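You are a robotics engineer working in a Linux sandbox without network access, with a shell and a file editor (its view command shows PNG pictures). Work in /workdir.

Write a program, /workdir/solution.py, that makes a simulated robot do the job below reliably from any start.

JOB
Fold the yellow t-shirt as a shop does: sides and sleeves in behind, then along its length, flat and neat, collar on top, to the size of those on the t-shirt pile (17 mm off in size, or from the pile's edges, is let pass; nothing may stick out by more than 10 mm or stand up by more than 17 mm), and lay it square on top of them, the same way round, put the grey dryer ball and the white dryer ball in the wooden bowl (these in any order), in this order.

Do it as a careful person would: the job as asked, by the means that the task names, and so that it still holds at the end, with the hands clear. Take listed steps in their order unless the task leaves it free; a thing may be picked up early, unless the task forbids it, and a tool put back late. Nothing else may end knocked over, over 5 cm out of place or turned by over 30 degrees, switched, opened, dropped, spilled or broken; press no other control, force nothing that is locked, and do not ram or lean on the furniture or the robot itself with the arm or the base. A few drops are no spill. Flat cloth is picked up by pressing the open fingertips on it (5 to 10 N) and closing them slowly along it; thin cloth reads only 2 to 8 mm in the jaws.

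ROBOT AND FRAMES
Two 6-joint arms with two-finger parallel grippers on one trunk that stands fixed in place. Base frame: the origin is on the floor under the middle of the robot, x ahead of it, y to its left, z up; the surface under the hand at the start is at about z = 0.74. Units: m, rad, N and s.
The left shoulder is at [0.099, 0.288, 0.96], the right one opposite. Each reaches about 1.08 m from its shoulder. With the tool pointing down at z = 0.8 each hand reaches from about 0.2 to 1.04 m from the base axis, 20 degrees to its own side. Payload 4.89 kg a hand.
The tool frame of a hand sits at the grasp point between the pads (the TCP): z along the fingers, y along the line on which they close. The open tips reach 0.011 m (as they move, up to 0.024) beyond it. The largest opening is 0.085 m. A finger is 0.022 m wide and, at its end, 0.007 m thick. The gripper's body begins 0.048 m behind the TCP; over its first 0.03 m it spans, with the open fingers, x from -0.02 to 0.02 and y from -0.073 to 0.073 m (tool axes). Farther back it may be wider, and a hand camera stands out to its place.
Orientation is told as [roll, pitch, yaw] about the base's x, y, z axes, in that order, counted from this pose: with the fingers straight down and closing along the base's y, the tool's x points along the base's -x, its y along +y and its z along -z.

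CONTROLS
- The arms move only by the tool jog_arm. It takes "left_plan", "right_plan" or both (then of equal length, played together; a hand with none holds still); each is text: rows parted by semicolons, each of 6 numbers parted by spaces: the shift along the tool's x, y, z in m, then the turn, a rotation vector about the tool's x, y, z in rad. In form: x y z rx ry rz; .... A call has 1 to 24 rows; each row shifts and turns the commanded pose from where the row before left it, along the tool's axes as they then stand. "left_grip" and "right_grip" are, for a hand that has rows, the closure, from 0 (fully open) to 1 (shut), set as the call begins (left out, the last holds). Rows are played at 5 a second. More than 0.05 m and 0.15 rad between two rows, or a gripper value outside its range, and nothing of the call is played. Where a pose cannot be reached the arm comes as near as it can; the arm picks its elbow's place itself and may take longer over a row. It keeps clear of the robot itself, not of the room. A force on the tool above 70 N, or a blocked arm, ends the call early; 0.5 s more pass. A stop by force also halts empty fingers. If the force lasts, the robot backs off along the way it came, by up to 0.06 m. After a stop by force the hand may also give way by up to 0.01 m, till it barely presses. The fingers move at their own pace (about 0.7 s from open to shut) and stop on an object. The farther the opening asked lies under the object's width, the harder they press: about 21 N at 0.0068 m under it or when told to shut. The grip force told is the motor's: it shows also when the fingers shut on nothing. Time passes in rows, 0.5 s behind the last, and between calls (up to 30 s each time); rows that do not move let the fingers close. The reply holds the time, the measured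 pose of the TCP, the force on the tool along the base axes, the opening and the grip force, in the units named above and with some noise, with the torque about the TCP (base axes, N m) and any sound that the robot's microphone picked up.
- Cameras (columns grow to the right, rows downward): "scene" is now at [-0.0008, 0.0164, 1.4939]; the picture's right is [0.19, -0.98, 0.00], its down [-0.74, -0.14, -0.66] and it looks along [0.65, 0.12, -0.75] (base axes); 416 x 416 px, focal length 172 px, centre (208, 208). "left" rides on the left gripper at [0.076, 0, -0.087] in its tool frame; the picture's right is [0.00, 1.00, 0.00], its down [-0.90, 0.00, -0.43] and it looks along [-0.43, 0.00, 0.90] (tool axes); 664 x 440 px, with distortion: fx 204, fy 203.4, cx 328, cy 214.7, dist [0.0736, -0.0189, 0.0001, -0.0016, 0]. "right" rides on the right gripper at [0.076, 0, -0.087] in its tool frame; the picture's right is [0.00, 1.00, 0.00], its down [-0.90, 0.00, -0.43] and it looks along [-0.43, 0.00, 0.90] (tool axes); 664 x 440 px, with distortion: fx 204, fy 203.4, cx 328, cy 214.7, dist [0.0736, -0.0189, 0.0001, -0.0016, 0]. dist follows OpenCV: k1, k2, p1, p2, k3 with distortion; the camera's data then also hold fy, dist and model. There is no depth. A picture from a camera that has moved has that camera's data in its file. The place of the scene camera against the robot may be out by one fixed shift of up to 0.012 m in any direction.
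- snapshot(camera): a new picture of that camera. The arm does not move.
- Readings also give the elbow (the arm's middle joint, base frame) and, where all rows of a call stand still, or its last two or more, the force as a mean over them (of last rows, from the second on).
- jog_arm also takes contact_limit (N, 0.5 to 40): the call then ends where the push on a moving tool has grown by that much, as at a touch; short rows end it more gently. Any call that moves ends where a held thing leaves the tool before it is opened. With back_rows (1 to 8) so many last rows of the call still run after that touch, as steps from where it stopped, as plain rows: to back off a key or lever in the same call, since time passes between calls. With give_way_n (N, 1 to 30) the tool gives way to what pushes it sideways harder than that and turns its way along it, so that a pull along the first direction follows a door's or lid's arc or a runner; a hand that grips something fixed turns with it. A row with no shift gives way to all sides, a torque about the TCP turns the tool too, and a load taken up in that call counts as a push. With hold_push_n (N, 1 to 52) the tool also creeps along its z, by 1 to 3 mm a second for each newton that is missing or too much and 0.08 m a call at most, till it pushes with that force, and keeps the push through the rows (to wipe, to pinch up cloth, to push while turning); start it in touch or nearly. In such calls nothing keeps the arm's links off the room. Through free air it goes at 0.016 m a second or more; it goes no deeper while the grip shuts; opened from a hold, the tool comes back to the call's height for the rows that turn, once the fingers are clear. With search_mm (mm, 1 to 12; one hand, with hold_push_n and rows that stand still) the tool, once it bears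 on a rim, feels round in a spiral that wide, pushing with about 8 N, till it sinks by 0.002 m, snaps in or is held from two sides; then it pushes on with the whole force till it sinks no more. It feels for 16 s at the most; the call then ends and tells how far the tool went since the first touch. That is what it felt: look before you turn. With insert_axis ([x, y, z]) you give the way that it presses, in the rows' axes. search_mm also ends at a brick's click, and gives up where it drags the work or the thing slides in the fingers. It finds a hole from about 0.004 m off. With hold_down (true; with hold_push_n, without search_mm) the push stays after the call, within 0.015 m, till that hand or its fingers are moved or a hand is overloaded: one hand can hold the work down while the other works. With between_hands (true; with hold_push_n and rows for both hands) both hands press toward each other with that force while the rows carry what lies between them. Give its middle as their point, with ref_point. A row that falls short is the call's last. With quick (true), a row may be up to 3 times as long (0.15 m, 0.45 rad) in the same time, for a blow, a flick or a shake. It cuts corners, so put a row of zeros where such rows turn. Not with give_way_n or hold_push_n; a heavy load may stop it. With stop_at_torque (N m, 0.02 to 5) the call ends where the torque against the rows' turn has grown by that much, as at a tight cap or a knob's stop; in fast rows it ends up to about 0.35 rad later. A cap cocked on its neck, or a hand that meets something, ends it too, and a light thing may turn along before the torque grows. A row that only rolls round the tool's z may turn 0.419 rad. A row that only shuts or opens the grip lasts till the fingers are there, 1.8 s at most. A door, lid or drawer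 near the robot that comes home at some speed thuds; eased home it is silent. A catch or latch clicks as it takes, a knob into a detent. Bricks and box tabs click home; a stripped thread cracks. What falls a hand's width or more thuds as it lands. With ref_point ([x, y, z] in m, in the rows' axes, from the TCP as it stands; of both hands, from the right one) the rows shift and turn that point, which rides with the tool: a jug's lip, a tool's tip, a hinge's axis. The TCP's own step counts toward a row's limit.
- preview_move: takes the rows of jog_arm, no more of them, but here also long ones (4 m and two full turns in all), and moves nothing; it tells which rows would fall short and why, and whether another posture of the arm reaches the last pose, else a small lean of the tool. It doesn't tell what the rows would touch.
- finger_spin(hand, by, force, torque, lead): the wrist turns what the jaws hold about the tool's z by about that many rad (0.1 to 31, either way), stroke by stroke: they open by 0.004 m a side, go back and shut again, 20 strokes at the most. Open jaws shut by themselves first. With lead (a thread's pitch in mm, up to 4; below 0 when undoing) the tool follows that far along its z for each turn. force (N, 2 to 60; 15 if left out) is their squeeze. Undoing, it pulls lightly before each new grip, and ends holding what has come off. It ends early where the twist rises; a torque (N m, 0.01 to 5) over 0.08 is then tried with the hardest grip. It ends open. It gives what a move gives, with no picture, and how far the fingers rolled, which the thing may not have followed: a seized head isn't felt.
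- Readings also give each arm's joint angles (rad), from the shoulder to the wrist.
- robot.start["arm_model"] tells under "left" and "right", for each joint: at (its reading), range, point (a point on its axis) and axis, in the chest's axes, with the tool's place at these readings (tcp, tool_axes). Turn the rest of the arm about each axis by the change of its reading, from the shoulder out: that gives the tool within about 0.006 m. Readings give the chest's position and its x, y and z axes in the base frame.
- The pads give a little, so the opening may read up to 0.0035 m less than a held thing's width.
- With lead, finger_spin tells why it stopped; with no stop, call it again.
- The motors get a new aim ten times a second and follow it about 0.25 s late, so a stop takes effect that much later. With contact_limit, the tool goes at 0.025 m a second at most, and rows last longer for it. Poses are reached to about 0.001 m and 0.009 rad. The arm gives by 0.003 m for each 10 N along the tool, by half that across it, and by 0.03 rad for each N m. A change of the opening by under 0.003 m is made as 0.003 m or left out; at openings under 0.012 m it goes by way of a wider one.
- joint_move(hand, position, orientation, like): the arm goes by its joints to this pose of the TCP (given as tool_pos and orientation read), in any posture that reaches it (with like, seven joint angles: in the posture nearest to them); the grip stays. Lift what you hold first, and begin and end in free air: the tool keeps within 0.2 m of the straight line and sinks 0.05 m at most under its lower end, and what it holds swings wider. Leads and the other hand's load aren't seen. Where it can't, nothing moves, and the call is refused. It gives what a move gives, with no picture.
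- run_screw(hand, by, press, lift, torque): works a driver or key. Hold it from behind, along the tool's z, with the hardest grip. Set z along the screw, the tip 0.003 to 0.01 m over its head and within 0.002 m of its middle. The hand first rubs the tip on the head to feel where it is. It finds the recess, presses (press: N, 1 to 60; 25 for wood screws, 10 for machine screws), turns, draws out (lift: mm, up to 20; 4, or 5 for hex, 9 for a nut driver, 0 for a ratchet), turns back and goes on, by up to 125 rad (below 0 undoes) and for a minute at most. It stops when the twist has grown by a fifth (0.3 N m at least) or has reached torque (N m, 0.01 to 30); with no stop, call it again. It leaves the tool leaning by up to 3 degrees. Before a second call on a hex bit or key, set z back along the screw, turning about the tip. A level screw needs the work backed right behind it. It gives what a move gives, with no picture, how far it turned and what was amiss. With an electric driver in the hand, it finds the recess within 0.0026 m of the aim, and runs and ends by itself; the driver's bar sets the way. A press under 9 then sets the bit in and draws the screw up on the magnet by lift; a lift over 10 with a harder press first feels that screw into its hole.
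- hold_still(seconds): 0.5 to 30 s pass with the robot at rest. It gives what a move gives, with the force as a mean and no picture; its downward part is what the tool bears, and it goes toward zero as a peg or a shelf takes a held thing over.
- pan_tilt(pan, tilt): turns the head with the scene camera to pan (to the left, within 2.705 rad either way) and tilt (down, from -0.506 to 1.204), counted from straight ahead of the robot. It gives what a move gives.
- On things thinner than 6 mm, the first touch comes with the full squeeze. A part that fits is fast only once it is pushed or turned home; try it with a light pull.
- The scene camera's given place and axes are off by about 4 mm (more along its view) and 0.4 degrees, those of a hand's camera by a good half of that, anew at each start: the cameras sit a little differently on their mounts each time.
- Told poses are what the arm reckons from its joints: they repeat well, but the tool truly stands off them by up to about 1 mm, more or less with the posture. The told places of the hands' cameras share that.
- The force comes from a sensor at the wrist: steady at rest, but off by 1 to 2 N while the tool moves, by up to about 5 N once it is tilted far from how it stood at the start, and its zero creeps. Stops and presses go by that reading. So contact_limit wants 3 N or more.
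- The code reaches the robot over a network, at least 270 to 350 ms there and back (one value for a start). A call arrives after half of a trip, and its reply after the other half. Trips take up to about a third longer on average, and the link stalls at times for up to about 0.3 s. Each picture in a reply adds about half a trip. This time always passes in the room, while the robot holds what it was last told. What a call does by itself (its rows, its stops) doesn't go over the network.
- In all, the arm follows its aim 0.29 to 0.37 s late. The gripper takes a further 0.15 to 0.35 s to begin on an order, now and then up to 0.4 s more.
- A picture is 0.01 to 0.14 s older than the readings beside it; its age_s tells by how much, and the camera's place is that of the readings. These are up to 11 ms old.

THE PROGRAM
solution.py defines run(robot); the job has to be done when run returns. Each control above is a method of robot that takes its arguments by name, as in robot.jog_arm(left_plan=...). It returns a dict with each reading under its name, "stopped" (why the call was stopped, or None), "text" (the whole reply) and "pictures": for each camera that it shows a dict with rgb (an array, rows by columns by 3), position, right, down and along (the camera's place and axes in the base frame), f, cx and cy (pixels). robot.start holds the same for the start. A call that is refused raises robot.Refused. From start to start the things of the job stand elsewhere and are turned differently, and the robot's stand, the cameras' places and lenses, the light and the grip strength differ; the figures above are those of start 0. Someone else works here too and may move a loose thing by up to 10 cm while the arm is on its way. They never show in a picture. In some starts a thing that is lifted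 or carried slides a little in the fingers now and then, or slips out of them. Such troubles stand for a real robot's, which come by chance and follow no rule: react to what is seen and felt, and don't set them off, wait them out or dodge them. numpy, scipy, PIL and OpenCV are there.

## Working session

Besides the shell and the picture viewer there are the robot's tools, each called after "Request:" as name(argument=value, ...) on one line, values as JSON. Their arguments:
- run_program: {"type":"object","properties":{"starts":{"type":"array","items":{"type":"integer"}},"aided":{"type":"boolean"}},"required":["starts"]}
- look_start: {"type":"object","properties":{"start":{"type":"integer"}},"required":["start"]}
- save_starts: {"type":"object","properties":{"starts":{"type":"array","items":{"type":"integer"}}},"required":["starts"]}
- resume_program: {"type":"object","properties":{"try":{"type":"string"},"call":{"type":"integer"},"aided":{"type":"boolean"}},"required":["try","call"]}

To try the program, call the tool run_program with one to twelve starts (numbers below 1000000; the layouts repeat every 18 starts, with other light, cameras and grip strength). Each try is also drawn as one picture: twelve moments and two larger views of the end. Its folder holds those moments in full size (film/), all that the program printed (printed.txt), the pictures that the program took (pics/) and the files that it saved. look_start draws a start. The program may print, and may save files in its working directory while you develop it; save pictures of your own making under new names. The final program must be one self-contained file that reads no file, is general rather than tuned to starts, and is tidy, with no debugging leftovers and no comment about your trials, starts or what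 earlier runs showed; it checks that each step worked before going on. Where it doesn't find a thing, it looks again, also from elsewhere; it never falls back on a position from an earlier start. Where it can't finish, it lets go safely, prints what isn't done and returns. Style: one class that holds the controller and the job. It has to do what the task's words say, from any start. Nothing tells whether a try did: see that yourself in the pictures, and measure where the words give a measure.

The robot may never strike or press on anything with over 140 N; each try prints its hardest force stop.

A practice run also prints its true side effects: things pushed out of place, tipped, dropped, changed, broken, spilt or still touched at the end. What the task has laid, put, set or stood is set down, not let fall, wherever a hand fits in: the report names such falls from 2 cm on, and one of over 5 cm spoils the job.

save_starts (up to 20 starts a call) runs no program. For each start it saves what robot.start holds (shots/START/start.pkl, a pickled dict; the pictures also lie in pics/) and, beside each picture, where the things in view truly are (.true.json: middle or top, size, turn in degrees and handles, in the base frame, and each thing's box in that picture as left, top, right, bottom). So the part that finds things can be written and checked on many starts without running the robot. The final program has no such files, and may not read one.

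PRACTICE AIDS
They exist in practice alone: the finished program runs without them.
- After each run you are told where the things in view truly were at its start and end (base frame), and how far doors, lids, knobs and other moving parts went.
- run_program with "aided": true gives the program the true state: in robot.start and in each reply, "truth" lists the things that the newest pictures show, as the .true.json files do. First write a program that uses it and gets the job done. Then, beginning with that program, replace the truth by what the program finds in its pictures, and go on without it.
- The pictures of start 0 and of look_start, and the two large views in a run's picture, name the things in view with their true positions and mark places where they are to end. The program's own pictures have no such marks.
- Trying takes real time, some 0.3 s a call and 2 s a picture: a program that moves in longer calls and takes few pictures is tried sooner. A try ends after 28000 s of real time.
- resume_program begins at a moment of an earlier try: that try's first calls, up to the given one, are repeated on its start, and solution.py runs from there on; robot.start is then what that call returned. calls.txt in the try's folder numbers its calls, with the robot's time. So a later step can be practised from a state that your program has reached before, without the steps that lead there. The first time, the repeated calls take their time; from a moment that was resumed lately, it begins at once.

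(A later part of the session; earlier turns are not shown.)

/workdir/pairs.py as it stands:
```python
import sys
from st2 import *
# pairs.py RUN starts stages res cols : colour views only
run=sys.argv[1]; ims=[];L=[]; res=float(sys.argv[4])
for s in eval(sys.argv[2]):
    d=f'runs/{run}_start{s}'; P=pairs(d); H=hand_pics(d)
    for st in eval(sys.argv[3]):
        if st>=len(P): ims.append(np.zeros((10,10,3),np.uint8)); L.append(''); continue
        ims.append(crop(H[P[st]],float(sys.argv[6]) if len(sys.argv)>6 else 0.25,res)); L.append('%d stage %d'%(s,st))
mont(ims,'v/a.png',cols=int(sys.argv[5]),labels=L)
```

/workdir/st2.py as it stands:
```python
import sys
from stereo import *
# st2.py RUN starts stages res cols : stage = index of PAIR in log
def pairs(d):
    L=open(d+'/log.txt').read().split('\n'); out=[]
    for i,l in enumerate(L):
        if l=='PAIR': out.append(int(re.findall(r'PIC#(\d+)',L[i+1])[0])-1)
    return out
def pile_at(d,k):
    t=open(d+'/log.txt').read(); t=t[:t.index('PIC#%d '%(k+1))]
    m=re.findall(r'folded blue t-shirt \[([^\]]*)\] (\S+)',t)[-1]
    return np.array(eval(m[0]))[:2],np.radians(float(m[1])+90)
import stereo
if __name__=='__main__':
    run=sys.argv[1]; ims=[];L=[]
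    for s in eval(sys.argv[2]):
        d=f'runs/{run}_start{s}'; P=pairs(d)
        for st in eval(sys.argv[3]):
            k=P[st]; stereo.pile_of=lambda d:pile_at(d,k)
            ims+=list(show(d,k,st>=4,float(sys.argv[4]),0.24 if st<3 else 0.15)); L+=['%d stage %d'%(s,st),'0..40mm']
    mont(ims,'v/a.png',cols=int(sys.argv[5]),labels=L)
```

Request:
run_program(starts=[0,18,8,26,12,30,15,33,16,2,11,14], aided=true)

```text
start 0: the program ran to its end; ended at 271 s after 118 calls; force stops 0; side effects: sk tee is still touched; picture: runs/022_start0/film.png
truly, at the start (base frame, m): yellow t-shirt middle [0.494, 0.42, 0.766], its own corners (two of the hem, then the upper outer ends) [[0.513, 0.415, 0.741], [0.472, 0.468, 0.741], [0.446, 0.502, 0.745], [0.568, 0.355, 0.741]], the middle of its top edge [0.48, 0.534, 0.741], 24% lying open; grey dryer ball middle [0.778, -0.198, 0.765], turned -91.0 degrees; bowl top [0.662, 0.4, 0.746], turned -110.0 degrees; white dryer ball middle [0.672, -0.347, 0.765], turned -103.0 degrees; folded blue t-shirt middle [0.473, -0.317, 0.771], turned -90.0 degrees; wooden bowl middle [0.662, 0.4, 0.763], turned -110.0 degrees; folded green t-shirt middle [0.472, -0.326, 0.75], turned -93.0 degrees
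truly, at the end (base frame, m): yellow t-shirt middle [0.646, 0.064, 0.754], its own corners (two of the hem, then the upper outer ends) [[0.738, 0.099, 0.757], [0.748, 0.04, 0.754], [0.68, 0.074, 0.752], [0.684, 0.023, 0.763]], the middle of its top edge [0.744, 0.047, 0.753], 25% lying open; bowl top [0.662, 0.4, 0.746], turned -110.0 degrees; white dryer ball middle [0.672, -0.347, 0.765], turned -103.0 degrees; wooden bowl middle [0.662, 0.4, 0.763], turned -110.0 degrees; folded blue t-shirt middle [0.473, -0.317, 0.771], turned -90.0 degrees; folded green t-shirt middle [0.472, -0.326, 0.75], turned -93.0 degrees

start 18: the program ran to its end; ended at 142 s after 65 calls; force stops 0; side effects: none; picture: runs/022_start18/film.png
truly, at the start (base frame, m): yellow t-shirt middle [0.494, 0.42, 0.766], its own corners (two of the hem, then the upper outer ends) [[0.513, 0.415, 0.741], [0.472, 0.468, 0.741], [0.446, 0.502, 0.745], [0.568, 0.355, 0.741]], the middle of its top edge [0.48, 0.534, 0.741], 24% lying open; grey dryer ball middle [0.778, -0.198, 0.765], turned -91.0 degrees; bowl top [0.662, 0.4, 0.746], turned -110.0 degrees; white dryer ball middle [0.672, -0.347, 0.765], turned -103.0 degrees; wooden bowl middle [0.662, 0.4, 0.763], turned -110.0 degrees; folded blue t-shirt middle [0.473, -0.317, 0.771], turned -90.0 degrees; folded green t-shirt middle [0.472, -0.326, 0.75], turned -93.0 degrees; laundry whitener box middle [0.94, 0.65, 0.825], turned -84.0 degrees
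truly, at the end (base frame, m): yellow t-shirt middle [0.554, 0.039, 0.746], its own corners (two of the hem, then the upper outer ends) [[0.752, 0.08, 0.752], [0.77, -0.094, 0.757], [0.44, -0.162, 0.747], [0.445, 0.065, 0.761]], the middle of its top edge [0.355, 0.071, 0.742], 76% lying open; bowl top [0.662, 0.4, 0.746], turned -110.0 degrees; folded blue t-shirt middle [0.473, -0.317, 0.771], turned -90.0 degrees; folded green t-shirt middle [0.472, -0.326, 0.75], turned -93.0 degrees
Handling the shirt was broken off: stopped in row 4 (right hand): the held thing left the tool; the commanded pose is now the measured one

start 8: the program ran to its end; ended at 248 s after 115 calls; force stops 0; side effects: none; picture: runs/022_start8/film.png
truly, at the start (base frame, m): yellow t-shirt middle [0.475, 0.352, 0.766], its own corners (two of the hem, then the upper outer ends) [[0.494, 0.349, 0.741], [0.45, 0.399, 0.741], [0.422, 0.431, 0.745], [0.554, 0.293, 0.741]], the middle of its top edge [0.453, 0.465, 0.741], 24% lying open; grey dryer ball middle [0.763, -0.246, 0.765], turned -108.0 degrees; bowl top [0.662, 0.345, 0.746], turned -111.0 degrees; white dryer ball middle [0.696, -0.382, 0.765], turned -100.0 degrees; wooden bowl middle [0.662, 0.345, 0.763], turned -111.0 degrees; folded blue t-shirt middle [0.464, -0.299, 0.771], turned -80.0 degrees; folded green t-shirt middle [0.467, -0.301, 0.75], turned -83.0 degrees
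truly, at the end (base frame, m): yellow t-shirt middle [0.45, -0.302, 0.794], its own corners (two of the hem, then the upper outer ends) [[0.548, -0.254, 0.795], [0.567, -0.304, 0.793], [0.445, -0.254, 0.792], [0.461, -0.338, 0.794]], the middle of its top edge [0.555, -0.287, 0.795], 26% lying open; grey dryer ball middle [0.797, -0.354, 0.765], turned -108.0 degrees; bowl top [0.662, 0.345, 0.746], turned -111.0 degrees; white dryer ball middle [0.696, -0.382, 0.765], turned -100.0 degrees; folded blue t-shirt middle [0.465, -0.299, 0.771], turned -80.0 degrees; folded green t-shirt middle [0.467, -0.301, 0.75], turned -83.0 degrees; wooden bowl middle [0.662, 0.345, 0.763], turned -111.0 degrees

start 26: the program ran to its end; ended at 246 s after 111 calls; force stops 0; side effects: none; picture: runs/022_start26/film.png
truly, at the start (base frame, m): yellow t-shirt middle [0.475, 0.352, 0.766], its own corners (two of the hem, then the upper outer ends) [[0.494, 0.349, 0.741], [0.45, 0.399, 0.741], [0.422, 0.431, 0.745], [0.554, 0.293, 0.741]], the middle of its top edge [0.453, 0.465, 0.741], 24% lying open; grey dryer ball middle [0.763, -0.246, 0.765], turned -108.0 degrees; bowl top [0.662, 0.345, 0.746], turned -111.0 degrees; white dryer ball middle [0.696, -0.382, 0.765], turned -100.0 degrees; wooden bowl middle [0.662, 0.345, 0.763], turned -111.0 degrees; folded blue t-shirt middle [0.464, -0.299, 0.771], turned -80.0 degrees; folded green t-shirt middle [0.467, -0.301, 0.75], turned -83.0 degrees
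truly, at the end (base frame, m): yellow t-shirt middle [0.452, -0.302, 0.794], its own corners (two of the hem, then the upper outer ends) [[0.55, -0.257, 0.788], [0.56, -0.305, 0.79], [0.419, -0.308, 0.787], [0.444, -0.321, 0.799]], the middle of its top edge [0.559, -0.274, 0.783], 29% lying open; grey dryer ball middle [0.814, -0.355, 0.765], turned -108.0 degrees; bowl top [0.662, 0.345, 0.746], turned -111.0 degrees; white dryer ball middle [0.696, -0.382, 0.765], turned -100.0 degrees; folded blue t-shirt middle [0.465, -0.299, 0.771], turned -80.0 degrees; folded green t-shirt middle [0.467, -0.301, 0.75], turned -83.0 degrees; wooden bowl middle [0.662, 0.345, 0.763], turned -111.0 degrees

start 12: the program ran to its end; ended at 240 s after 113 calls; force stops 0; side effects: none; picture: runs/022_start12/film.png
truly, at the start (base frame, m): yellow t-shirt middle [0.477, 0.449, 0.766], its own corners (two of the hem, then the upper outer ends) [[0.496, 0.446, 0.741], [0.452, 0.497, 0.741], [0.424, 0.528, 0.745], [0.555, 0.389, 0.741]], the middle of its top edge [0.456, 0.562, 0.741], 24% lying open; grey dryer ball middle [0.694, -0.265, 0.765], turned -92.0 degrees; bowl top [0.694, 0.431, 0.746], turned -115.0 degrees; white dryer ball middle [0.758, -0.379, 0.765], turned -70.0 degrees; wooden bowl middle [0.694, 0.431, 0.763], turned -115.0 degrees; folded blue t-shirt middle [0.456, -0.371, 0.771], turned -90.0 degrees; folded green t-shirt middle [0.455, -0.38, 0.75], turned -93.0 degrees; laundry whitener box middle [0.94, 0.65, 0.825], turned -84.0 degrees
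truly, at the end (base frame, m): yellow t-shirt middle [0.442, -0.373, 0.794], its own corners (two of the hem, then the upper outer ends) [[0.542, -0.323, 0.793], [0.551, -0.411, 0.792], [0.452, -0.331, 0.79], [0.43, -0.385, 0.791]], the middle of its top edge [0.545, -0.368, 0.787], 27% lying open; grey dryer ball middle [0.661, -0.38, 0.765], turned -92.0 degrees; bowl top [0.694, 0.431, 0.746], turned -115.0 degrees; white dryer ball middle [0.758, -0.379, 0.765], turned -70.0 degrees; folded blue t-shirt middle [0.456, -0.371, 0.771], turned -90.0 degrees; folded green t-shirt middle [0.455, -0.38, 0.75], turned -93.0 degrees; dryer sheets box middle [0.93, -0.55, 0.79], turned -98.0 degrees; wooden bowl middle [0.694, 0.431, 0.763], turned -115.0 degrees

start 30: the program ran to its end; ended at 252 s after 114 calls; force stops 0; side effects: none; picture: runs/022_start30/film.png
truly, at the start (base frame, m): yellow t-shirt middle [0.477, 0.449, 0.766], its own corners (two of the hem, then the upper outer ends) [[0.496, 0.446, 0.741], [0.452, 0.497, 0.741], [0.424, 0.528, 0.745], [0.555, 0.389, 0.741]], the middle of its top edge [0.456, 0.562, 0.741], 24% lying open; grey dryer ball middle [0.694, -0.265, 0.765], turned -92.0 degrees; bowl top [0.694, 0.431, 0.746], turned -115.0 degrees; white dryer ball middle [0.758, -0.379, 0.765], turned -70.0 degrees; wooden bowl middle [0.694, 0.431, 0.763], turned -115.0 degrees
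truly, at the end (base frame, m): yellow t-shirt middle [0.445, -0.37, 0.796], its own corners (two of the hem, then the upper outer ends) [[0.525, -0.34, 0.788], [0.531, -0.386, 0.794], [0.459, -0.382, 0.786], [0.451, -0.417, 0.794]], the middle of its top edge [0.528, -0.377, 0.783], 24% lying open; grey dryer ball middle [0.655, -0.375, 0.765], turned -92.0 degrees; bowl top [0.694, 0.431, 0.746], turned -115.0 degrees; white dryer ball middle [0.758, -0.379, 0.765], turned -70.0 degrees; folded blue t-shirt middle [0.455, -0.371, 0.771], turned -90.0 degrees; folded green t-shirt middle [0.455, -0.38, 0.75], turned -93.0 degrees; wooden bowl middle [0.694, 0.431, 0.763], turned -115.0 degrees

start 15: the program ran to its end; ended at 254 s after 111 calls; force stops 0; side effects: none; picture: runs/022_start15/film.png
truly, at the start (base frame, m): yellow t-shirt middle [0.473, 0.453, 0.766], its own corners (two of the hem, then the upper outer ends) [[0.492, 0.453, 0.741], [0.441, 0.496, 0.741], [0.409, 0.523, 0.745], [0.56, 0.405, 0.741]], the middle of its top edge [0.435, 0.562, 0.741], 24% lying open; grey dryer ball middle [0.725, -0.271, 0.765], turned -83.0 degrees; bowl top [0.678, 0.358, 0.746], turned -57.0 degrees; white dryer ball middle [0.676, -0.406, 0.765], turned -60.0 degrees; wooden bowl middle [0.678, 0.358, 0.763], turned -57.0 degrees; folded blue t-shirt middle [0.457, -0.317, 0.771], turned -89.0 degrees; folded green t-shirt middle [0.456, -0.325, 0.75], turned -92.0 degrees
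truly, at the end (base frame, m): yellow t-shirt middle [0.446, -0.322, 0.793], its own corners (two of the hem, then the upper outer ends) [[0.551, -0.288, 0.794], [0.558, -0.36, 0.784], [0.413, -0.312, 0.786], [0.456, -0.329, 0.79]], the middle of its top edge [0.547, -0.319, 0.801], 28% lying open; grey dryer ball middle [0.782, -0.355, 0.765], turned -82.0 degrees; bowl top [0.678, 0.358, 0.746], turned -57.0 degrees; white dryer ball middle [0.676, -0.406, 0.765], turned -60.0 degrees; folded blue t-shirt middle [0.457, -0.317, 0.771], turned -89.0 degrees; folded green t-shirt middle [0.456, -0.325, 0.75], turned -92.0 degrees; wooden bowl middle [0.678, 0.358, 0.763], turned -57.0 degrees

start 33: the program ran to its end; ended at 259 s after 114 calls; force stops 0; side effects: none; picture: runs/022_start33/film.png
truly, at the start (base frame, m): yellow t-shirt middle [0.473, 0.453, 0.766], its own corners (two of the hem, then the upper outer ends) [[0.492, 0.453, 0.741], [0.441, 0.496, 0.741], [0.409, 0.523, 0.745], [0.56, 0.405, 0.741]], the middle of its top edge [0.435, 0.562, 0.741], 24% lying open; grey dryer ball middle [0.725, -0.271, 0.765], turned -83.0 degrees; bowl top [0.678, 0.358, 0.746], turned -57.0 degrees; white dryer ball middle [0.676, -0.406, 0.765], turned -60.0 degrees; folded blue t-shirt middle [0.457, -0.317, 0.771], turned -89.0 degrees; wooden bowl middle [0.678, 0.358, 0.763], turned -57.0 degrees; folded green t-shirt middle [0.456, -0.325, 0.75], turned -92.0 degrees
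truly, at the end (base frame, m): yellow t-shirt middle [0.429, -0.335, 0.799], its own corners (two of the hem, then the upper outer ends) [[0.375, -0.266, 0.783], [0.51, -0.337, 0.786], [0.474, -0.363, 0.799], [0.463, -0.338, 0.805]], the middle of its top edge [0.548, -0.327, 0.783], 28% lying open; grey dryer ball middle [0.8, -0.344, 0.765], turned -82.0 degrees; bowl top [0.678, 0.358, 0.746], turned -57.0 degrees; white dryer ball middle [0.676, -0.406, 0.765], turned -60.0 degrees; folded blue t-shirt middle [0.457, -0.317, 0.771], turned -89.0 degrees; folded green t-shirt middle [0.456, -0.325, 0.75], turned -92.0 degrees; wooden bowl middle [0.678, 0.358, 0.763], turned -57.0 degrees

start 16: the program ran to its end; ended at 255 s after 111 calls; force stops 0; side effects: none; picture: runs/022_start16/film.png
truly, at the start (base frame, m): yellow t-shirt middle [0.545, 0.489, 0.766], its own corners (two of the hem, then the upper outer ends) [[0.563, 0.482, 0.741], [0.529, 0.54, 0.741], [0.508, 0.576, 0.745], [0.611, 0.415, 0.741]], the middle of its top edge [0.546, 0.604, 0.741], 24% lying open; grey dryer ball middle [0.84, -0.097, 0.765], turned -98.0 degrees; bowl top [0.742, 0.362, 0.746], turned -67.0 degrees; white dryer ball middle [0.728, -0.309, 0.765], turned -83.0 degrees; folded blue t-shirt middle [0.516, -0.314, 0.771], turned -90.0 degrees; folded green t-shirt middle [0.515, -0.324, 0.75], turned -93.0 degrees; wooden bowl middle [0.742, 0.362, 0.763], turned -67.0 degrees
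truly, at the end (base frame, m): yellow t-shirt middle [0.507, -0.314, 0.795], its own corners (two of the hem, then the upper outer ends) [[0.587, -0.285, 0.802], [0.603, -0.348, 0.796], [0.495, -0.265, 0.789], [0.509, -0.336, 0.794]], the middle of its top edge [0.611, -0.329, 0.785], 26% lying open; grey dryer ball middle [0.847, -0.344, 0.765], turned -98.0 degrees; white dryer ball middle [0.728, -0.309, 0.765], turned -83.0 degrees; folded blue t-shirt middle [0.517, -0.314, 0.771], turned -90.0 degrees; folded green t-shirt middle [0.515, -0.324, 0.75], turned -93.0 degrees; wooden bowl middle [0.742, 0.362, 0.763], turned -67.0 degrees; dryer sheets box middle [0.98, -0.5, 0.79], turned -98.0 degrees

start 2: the program ran to its end; ended at 256 s after 116 calls; force stops 0; side effects: none; picture: runs/022_start2/film.png
truly, at the start (base frame, m): yellow t-shirt middle [0.611, 0.424, 0.766], its own corners (two of the hem, then the upper outer ends) [[0.629, 0.421, 0.741], [0.584, 0.47, 0.741], [0.555, 0.501, 0.745], [0.691, 0.366, 0.741]], the middle of its top edge [0.586, 0.536, 0.741], 24% lying open; grey dryer ball middle [0.925, -0.195, 0.765], turned -117.0 degrees; bowl top [0.843, 0.452, 0.746], turned -94.0 degrees; white dryer ball middle [0.864, -0.4, 0.765], turned -64.0 degrees; folded blue t-shirt middle [0.606, -0.427, 0.771], turned -84.0 degrees; folded green t-shirt middle [0.608, -0.432, 0.75], turned -87.0 degrees; wooden bowl middle [0.843, 0.452, 0.763], turned -94.0 degrees
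truly, at the end (base frame, m): yellow t-shirt middle [0.59, -0.431, 0.794], its own corners (two of the hem, then the upper outer ends) [[0.678, -0.412, 0.788], [0.693, -0.451, 0.791], [0.573, -0.401, 0.794], [0.595, -0.465, 0.794]], the middle of its top edge [0.688, -0.412, 0.783], 26% lying open; grey dryer ball middle [0.963, -0.36, 0.765], turned -116.0 degrees; bowl top [0.843, 0.452, 0.746], turned -94.0 degrees; white dryer ball middle [0.864, -0.4, 0.765], turned -64.0 degrees; folded blue t-shirt middle [0.606, -0.427, 0.771], turned -84.0 degrees; folded green t-shirt middle [0.608, -0.432, 0.75], turned -87.0 degrees

start 11: the program ran to its end; ended at 136 s after 61 calls; force stops 0; side effects: none; picture: runs/022_start11/film.png
truly, at the start (base frame, m): yellow t-shirt middle [0.578, 0.351, 0.766], its own corners (two of the hem, then the upper outer ends) [[0.597, 0.348, 0.741], [0.553, 0.398, 0.741], [0.524, 0.43, 0.745], [0.657, 0.292, 0.741]], the middle of its top edge [0.556, 0.464, 0.741], 24% lying open; grey dryer ball middle [0.875, -0.294, 0.765], turned -76.0 degrees; bowl top [0.744, 0.371, 0.746], turned -99.0 degrees; white dryer ball middle [0.771, -0.487, 0.765], turned -63.0 degrees; wooden bowl middle [0.744, 0.371, 0.763], turned -99.0 degrees; folded blue t-shirt middle [0.576, -0.378, 0.771], turned -90.0 degrees; folded green t-shirt middle [0.574, -0.387, 0.75], turned -93.0 degrees
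truly, at the end (base frame, m): yellow t-shirt middle [0.648, 0.012, 0.743], its own corners (two of the hem, then the upper outer ends) [[0.878, 0.17, 0.742], [0.868, -0.148, 0.753], [0.534, -0.233, 0.743], [0.547, 0.225, 0.75]], the middle of its top edge [0.448, 0.016, 0.742], 99% lying open; bowl top [0.744, 0.371, 0.746], turned -99.0 degrees; wooden bowl middle [0.744, 0.371, 0.763], turned -99.0 degrees
Handling the shirt was broken off: the fingers shut on nothing

start 14: the program ran to its end; ended at 237 s after 102 calls; force stops 0; side effects: none; picture: runs/022_start14/film.png
truly, at the start (base frame, m): yellow t-shirt middle [0.616, 0.309, 0.766], its own corners (two of the hem, then the upper outer ends) [[0.632, 0.299, 0.741], [0.61, 0.362, 0.741], [0.595, 0.401, 0.745], [0.667, 0.224, 0.741]], the middle of its top edge [0.638, 0.422, 0.741], 23% lying open; grey dryer ball middle [0.788, -0.236, 0.765], turned -67.0 degrees; bowl top [0.839, 0.501, 0.746], turned -117.0 degrees; white dryer ball middle [0.906, -0.439, 0.765], turned -108.0 degrees; wooden bowl middle [0.839, 0.501, 0.763], turned -117.0 degrees; folded blue t-shirt middle [0.623, -0.435, 0.771], turned -94.0 degrees; folded green t-shirt middle [0.621, -0.447, 0.75], turned -96.0 degrees
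truly, at the end (base frame, m): yellow t-shirt middle [0.611, -0.431, 0.793], its own corners (two of the hem, then the upper outer ends) [[0.726, -0.411, 0.804], [0.726, -0.465, 0.793], [0.616, -0.371, 0.794], [0.621, -0.478, 0.795]], the middle of its top edge [0.709, -0.441, 0.795], 27% lying open; grey dryer ball middle [0.825, -0.345, 0.765], turned -68.0 degrees; bowl top [0.839, 0.501, 0.746], turned -117.0 degrees; white dryer ball middle [0.906, -0.439, 0.765], turned -108.0 degrees; folded blue t-shirt middle [0.623, -0.435, 0.771], turned -94.0 degrees; folded green t-shirt middle [0.621, -0.447, 0.75], turned -96.0 degrees
```

```bash
cd /workdir; export OMP_NUM_THREADS=1 OPENBLAS_NUM_THREADS=1; for s in 0 18 8 26 12 30 15 33 16 2 11 14; do echo "== $s"; grep -E '^(fit|strip|packet|transfer|beyond|HALT|TIME|first)' runs/022_start$s/log.txt | sed -E 's/([0-9]\.[0-9]{4})[0-9]+/\1/g' | awk '/^fit/{n++; f=$0; next} {if(f){print n" fits; "f; f=""} print}' | cut -c1-150; done; python3 pairs.py 022 '[0,18,8,26,12,30,15,33,16,2,11,14]' '[0]' 0.0014 4 0.27
```

```text
== 0
9 fits; fit 1.41 hem 1.00 neck 1.00 sleeves [0.81 1.  ] area 0.147 print 0 along 180
first fold strays 0.0018 moved [0.0138 0.0164]
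strip [0.1811 0.1789] length 0.4440 stray 0.0035
packet [0.1866 0.1829] length 0.2160 stray 0.0054 print True
transfer 0.0517
TIME UP
== 18
4 fits; fit 1.32 hem 1.00 neck 1.00 sleeves [0.74 1.  ] area 0.142 print 0 along 178
first fold strays 0.0019 moved [0.0152  0.0119]
HALT the shirt could not be folded
== 8
5 fits; fit 1.48 hem 1.00 neck 1.00 sleeves [0.97 1.  ] area 0.146 print 0 along 179
first fold strays 0.0040 moved [0.0115 0.0041]
strip [0.1829 0.1789] length 0.4416 stray 0.0045
packet [0.1859 0.1846] length 0.2197 stray 0.0024 print True
transfer 0.0157
beyond far,left / near,right [[-0.01, -0.0063], [-0.0083, 0.0089]] area 0.0362 print True
beyond far,left / near,right [[-0.0095, -0.0069], [-0.0092, 0.0092]] area 0.0362 print True
beyond far,left / near,right [[-0.0119, -0.0021], [-0.0082, 0.0048]] area 0.0371 print True
HALT the shirt does not lie neatly on the pile
== 26
5 fits; fit 1.35 hem 1.00 neck 1.00 sleeves [0.98 0.84] area 0.146 print 0 along 179
first fold strays 0.0008 moved [0.0208 0.0077]
strip [0.18   0.1899] length 0.4502 stray 0.0022
packet [0.2079 0.1848] length 0.2259 stray 0.0024 print True
transfer 0.0159
beyond far,left / near,right [[-0.0042, 0.0078], [-0.0068, 0.0136]] area 0.0412 print True
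beyond far,left / near,right [[-0.005, 0.007], [-0.0068, 0.0136]] area 0.041 print True
beyond far,left / near,right [[-0.0041, 0.0112], [-0.0098, 0.0176]] area 0.0418 print True
HALT the shirt does not lie neatly on the pile
== 12
5 fits; fit 1.37 hem 1.00 neck 1.00 sleeves [0.81 0.97] area 0.149 print 0 along -179
first fold strays 0.0019 moved [0.0150 0.0096]
strip [0.1822 0.1888] length 0.4520 stray 0.0020
packet [0.1994 0.1889] length 0.2290 stray 0.0017 print True
transfer 0.3738
beyond far,left / near,right [[-0.0145, 0.0043], [0.001, 0.0009]] area 0.0395 print True
beyond far,left / near,right [[-0.0143, 0.0032], [0.0008, 0.0016]] area 0.0394 print True
beyond far,left / near,right [[-0.0128, 0.0031], [0.0016, 0.0118]] area 0.0399 print True
== 30
5 fits; fit 1.41 hem 1.00 neck 1.00 sleeves [0.98 1.  ] area 0.145 print 0 along 179
first fold strays 0.0015 moved [0.0146 0.0024]
strip [0.1759 0.1818] length 0.4399 stray 0.0019
packet [0.1926 0.1855] length 0.2363 stray 0.0020 print True
transfer 0.0157
beyond far,left / near,right [[-0.0035, -0.0018], [-0.0076, 0.0034]] area 0.038 print True
beyond far,left / near,right [[0.0085, 0.0051], [-0.024, -0.003]] area 0.0353 print True
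beyond far,left / near,right [[-0.015, 0.0054], [-0.0135, -0.0021]] area 0.0353 print True
== 15
5 fits; fit 1.18 hem 1.00 neck 1.00 sleeves [0.49 1.  ] area 0.136 print 0 along -180
first fold strays 0.0060 moved [0.0123 0.0126]
strip [0.1857 0.1944] length 0.4368 stray 0.0027
packet [0.209  0.1946] length 0.2268 stray 0.0019 print True
transfer 0.0159
beyond far,left / near,right [[-0.0045, 0.0073], [-0.0074, 0.0126]] area 0.0416 print True
beyond far,left / near,right [[-0.0042, 0.0062], [-0.0077, 0.0126]] area 0.0415 print True
beyond far,left / near,right [[-0.0065, 0.0064], [-0.0149, 0.0189]] area 0.0398 print True
HALT the shirt does not lie neatly on the pile
== 33
5 fits; fit 1.47 hem 1.00 neck 1.00 sleeves [1. 1.] area 0.146 print 0 along -177
first fold strays 0.0020 moved [0.0152  0.0110]
strip [0.1849 0.1808] length 0.4423 stray 0.0024
packet [0.1909 0.1768] length 0.2281 stray 0.0022 print True
transfer 0.0373
beyond far,left / near,right [[-0.0001, 0.004], [0.0, -0.0024]] area 0.0397 print True
beyond far,left / near,right [[-0.0002, 0.0054], [-0.0001, -0.0024]] area 0.0398 print True
beyond far,left / near,right [[-0.0093, -0.0068], [0.0254, 0.028]] area 0.0393 print True
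== 16
5 fits; fit 1.35 hem 1.00 neck 1.00 sleeves [0.56 1.  ] area 0.147 print 0 along 179
first fold strays 0.0024 moved [0.0097 0.0178]
strip [0.1893 0.1871] length 0.4528 stray 0.0044
packet [0.2017 0.1903] length 0.2272 stray 0.0031 print True
transfer 0.0160
beyond far,left / near,right [[-0.0044, 0.0085], [-0.0016, 0.0009]] area 0.0399 print True
beyond far,left / near,right [[0.0082, 0.0125], [-0.0151, 0.0006]] area 0.0395 print True
beyond far,left / near,right [[0.0023, 0.0126], [-0.0075, 0.0081]] area 0.0391 print True
== 2
5 fits; fit 1.44 hem 1.00 neck 1.00 sleeves [0.86 1.  ] area 0.148 print 0 along -179
first fold strays 0.0021 moved [0.0109 0.0110]
strip [0.1816 0.182 ] length 0.4455 stray 0.0020
packet [0.1944 0.1833] length 0.2177 stray 0.0027 print True
transfer 0.3721
beyond far,left / near,right [[-0.0029, 0.007], [-0.0147, -0.0019]] area 0.0383 print True
beyond far,left / near,right [[-0.0036, 0.0075], [-0.0157, -0.0025]] area 0.038 print True
beyond far,left / near,right [[-0.0132, 0.005], [-0.0063, 0.007]] area 0.0377 print True
HALT the shirt does not lie neatly on the pile
== 11
5 fits; fit 1.44 hem 1.00 neck 1.00 sleeves [0.74 1.  ] area 0.148 print 0 along 179
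HALT the shirt could not be folded
== 14
5 fits; fit 1.43 hem 1.00 neck 1.00 sleeves [1. 1.] area 0.144 print 0 along 178
first fold strays 0.0019 moved [0.0205 0.0093]
strip [0.18   0.1731] length 0.4372 stray 0.0019
packet [0.1869 0.1847] length 0.2193 stray 0.0030 print True
transfer 3.0111
beyond far,left / near,right [[-0.0084, -0.0008], [-0.0113, -0.0047]] area 0.0364 print True
beyond far,left / near,right [[-0.0084, 0.0006], [-0.0112, -0.0042]] area 0.0366 print True
HALT the shirt does not lie neatly on the pile
```

View /workdir/v/a.png

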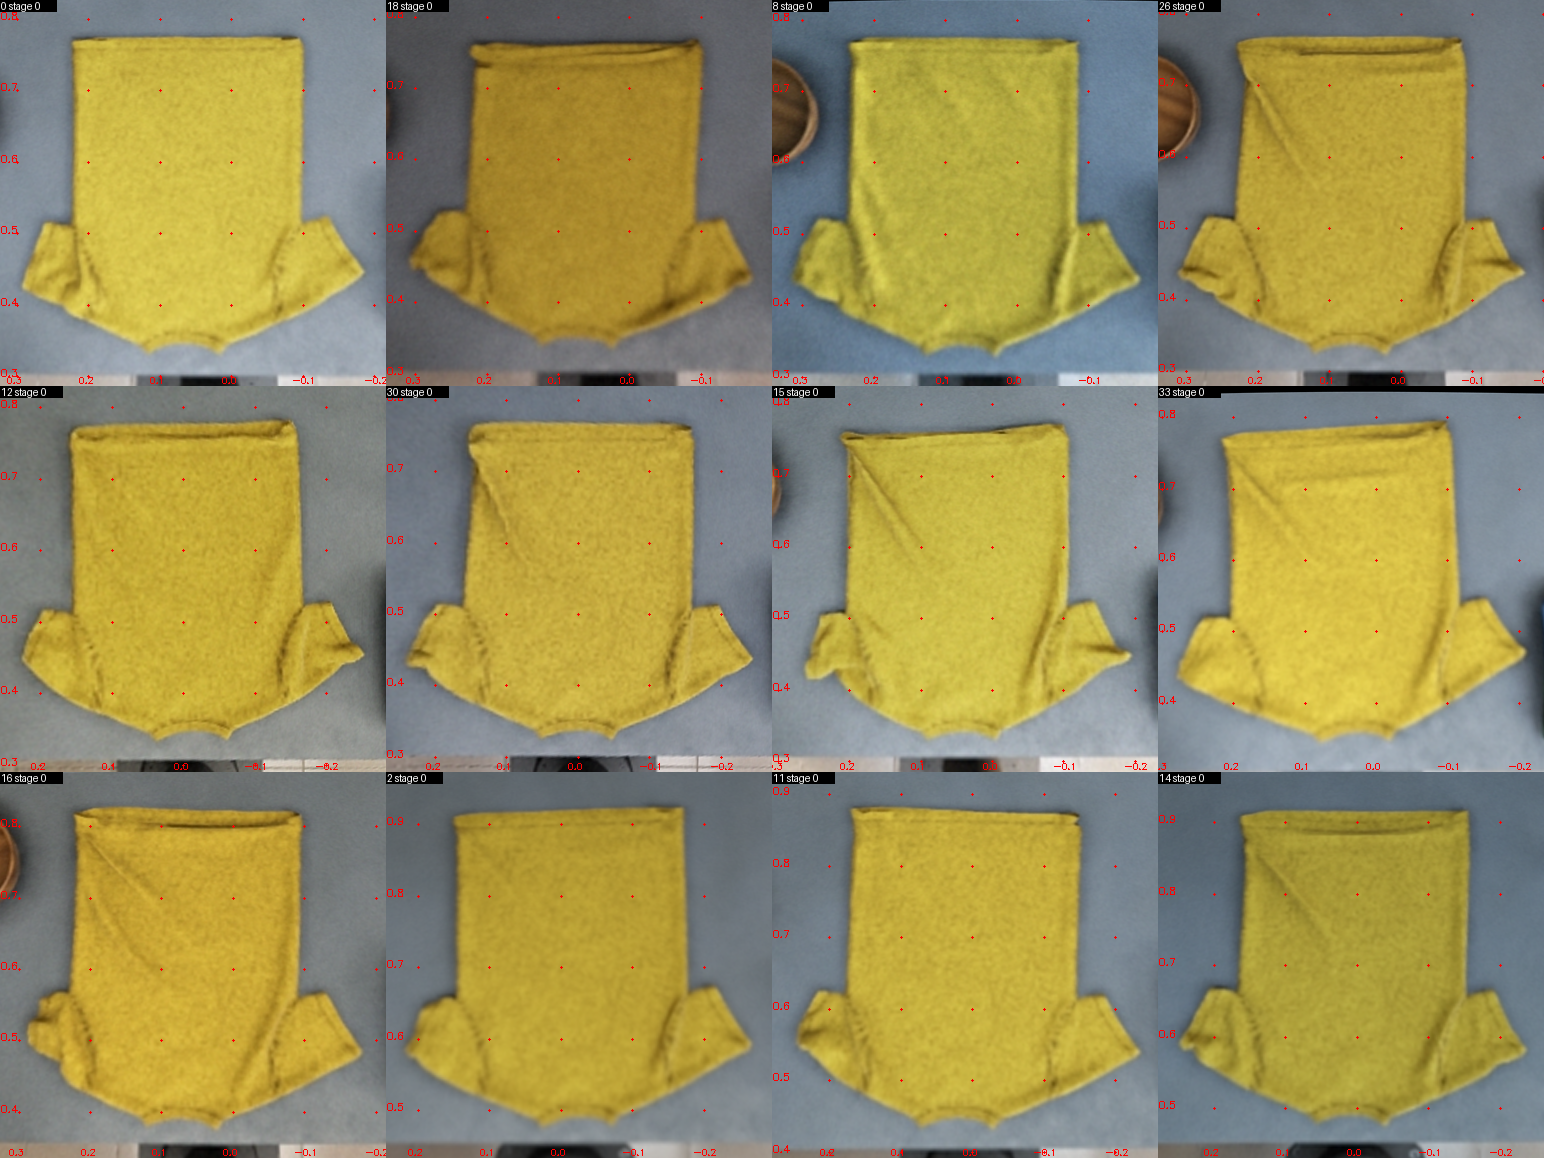

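```bash
cd /workdir; export OMP_NUM_THREADS=1 OPENBLAS_NUM_THREADS=1; python3 pairs.py 022 '[0,8,26,12,30,15,33,16,2,14]' '[2]' 0.0013 5 0.24; python3 - <<'E'
import re,numpy as np
for s in [0,18,8,26,12,30,15,33,16,2,11,14]:
    L=open(f'runs/022_start{s}/log.txt').read().split('\n'); out=[]
    for i,l in enumerate(L):
        if l=='PAIR': out.append(int(1000*float(next(x for x in L[i:] if 'shirt top' in x).split()[2])+.5))
    print(s,out)
E
```

```text
0 [765, 762, 773, 783]
18 [770, 776]
8 [758, 779, 778, 785, 819, 819, 819]
26 [763, 767, 778, 782, 822, 822, 820]
12 [764, 767, 770, 790, 821, 821, 820]
30 [763, 763, 766, 791, 815, 838, 840]
15 [765, 776, 786, 780, 817, 817, 820]
33 [760, 763, 773, 786, 818, 818, 833]
16 [770, 769, 780, 785, 818, 821, 830]
2 [761, 770, 770, 779, 821, 821, 823]
11 [772]
14 [762, 761, 767, 777, 817, 817]
```

View /workdir/v/a.png

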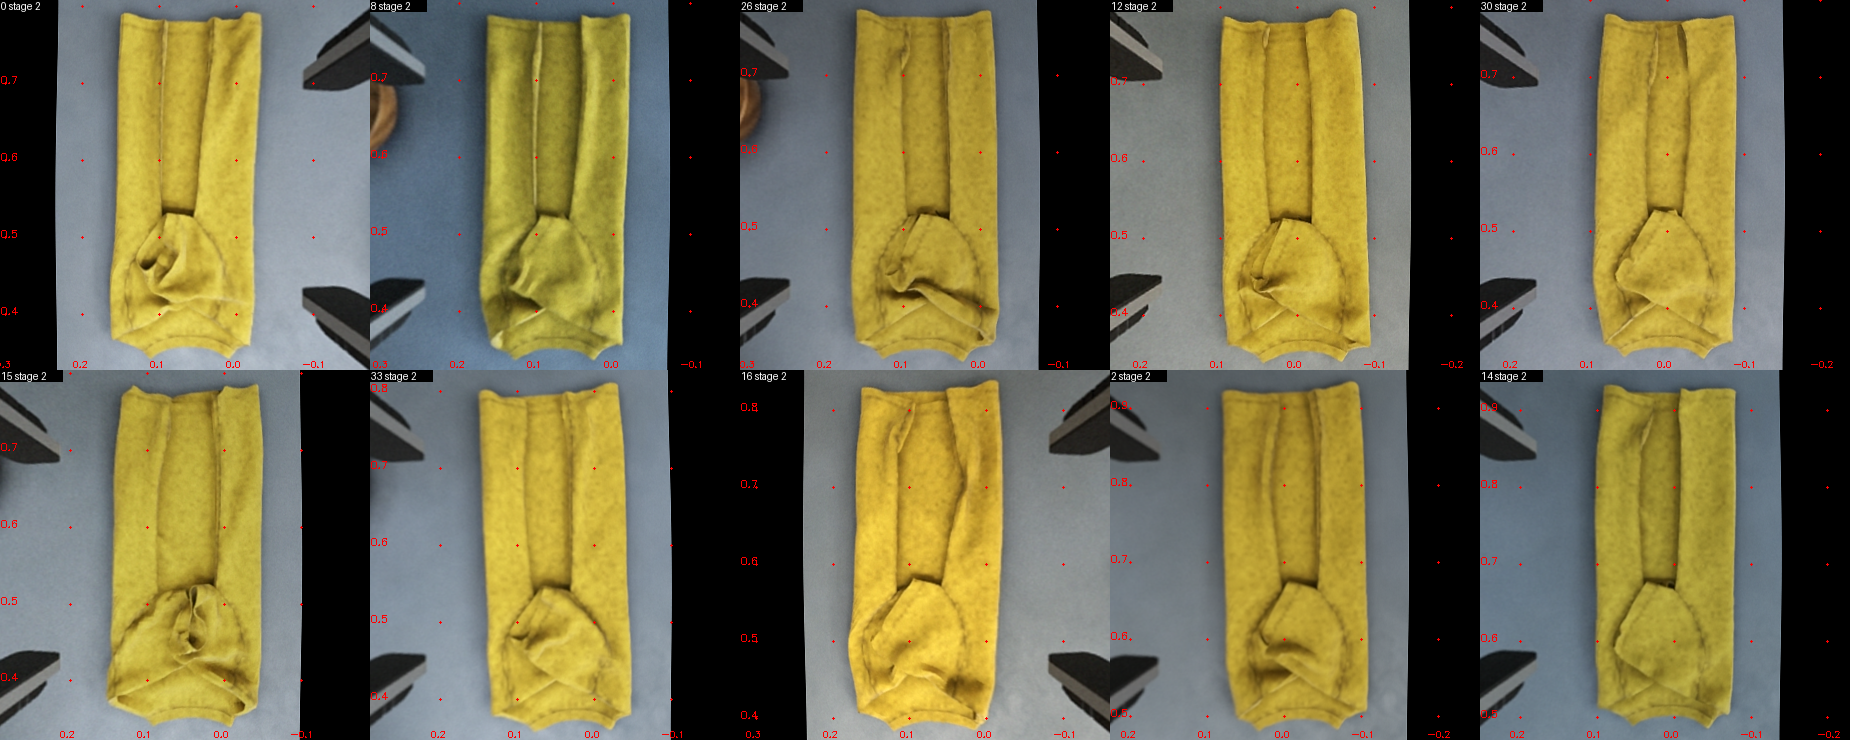

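```bash
cd /workdir; export OMP_NUM_THREADS=1 OPENBLAS_NUM_THREADS=1; python3 pairs.py 022 '[0,8,26,12,30,15,33,16,2,14]' '[3]' 0.0009 5 0.15; cp v/a.png v/b.png;  python3 st2.py 022 '[8,26,12,30,15,33,16,2,14]' '[4]' 0.001 6
```

```text
(no output)
```

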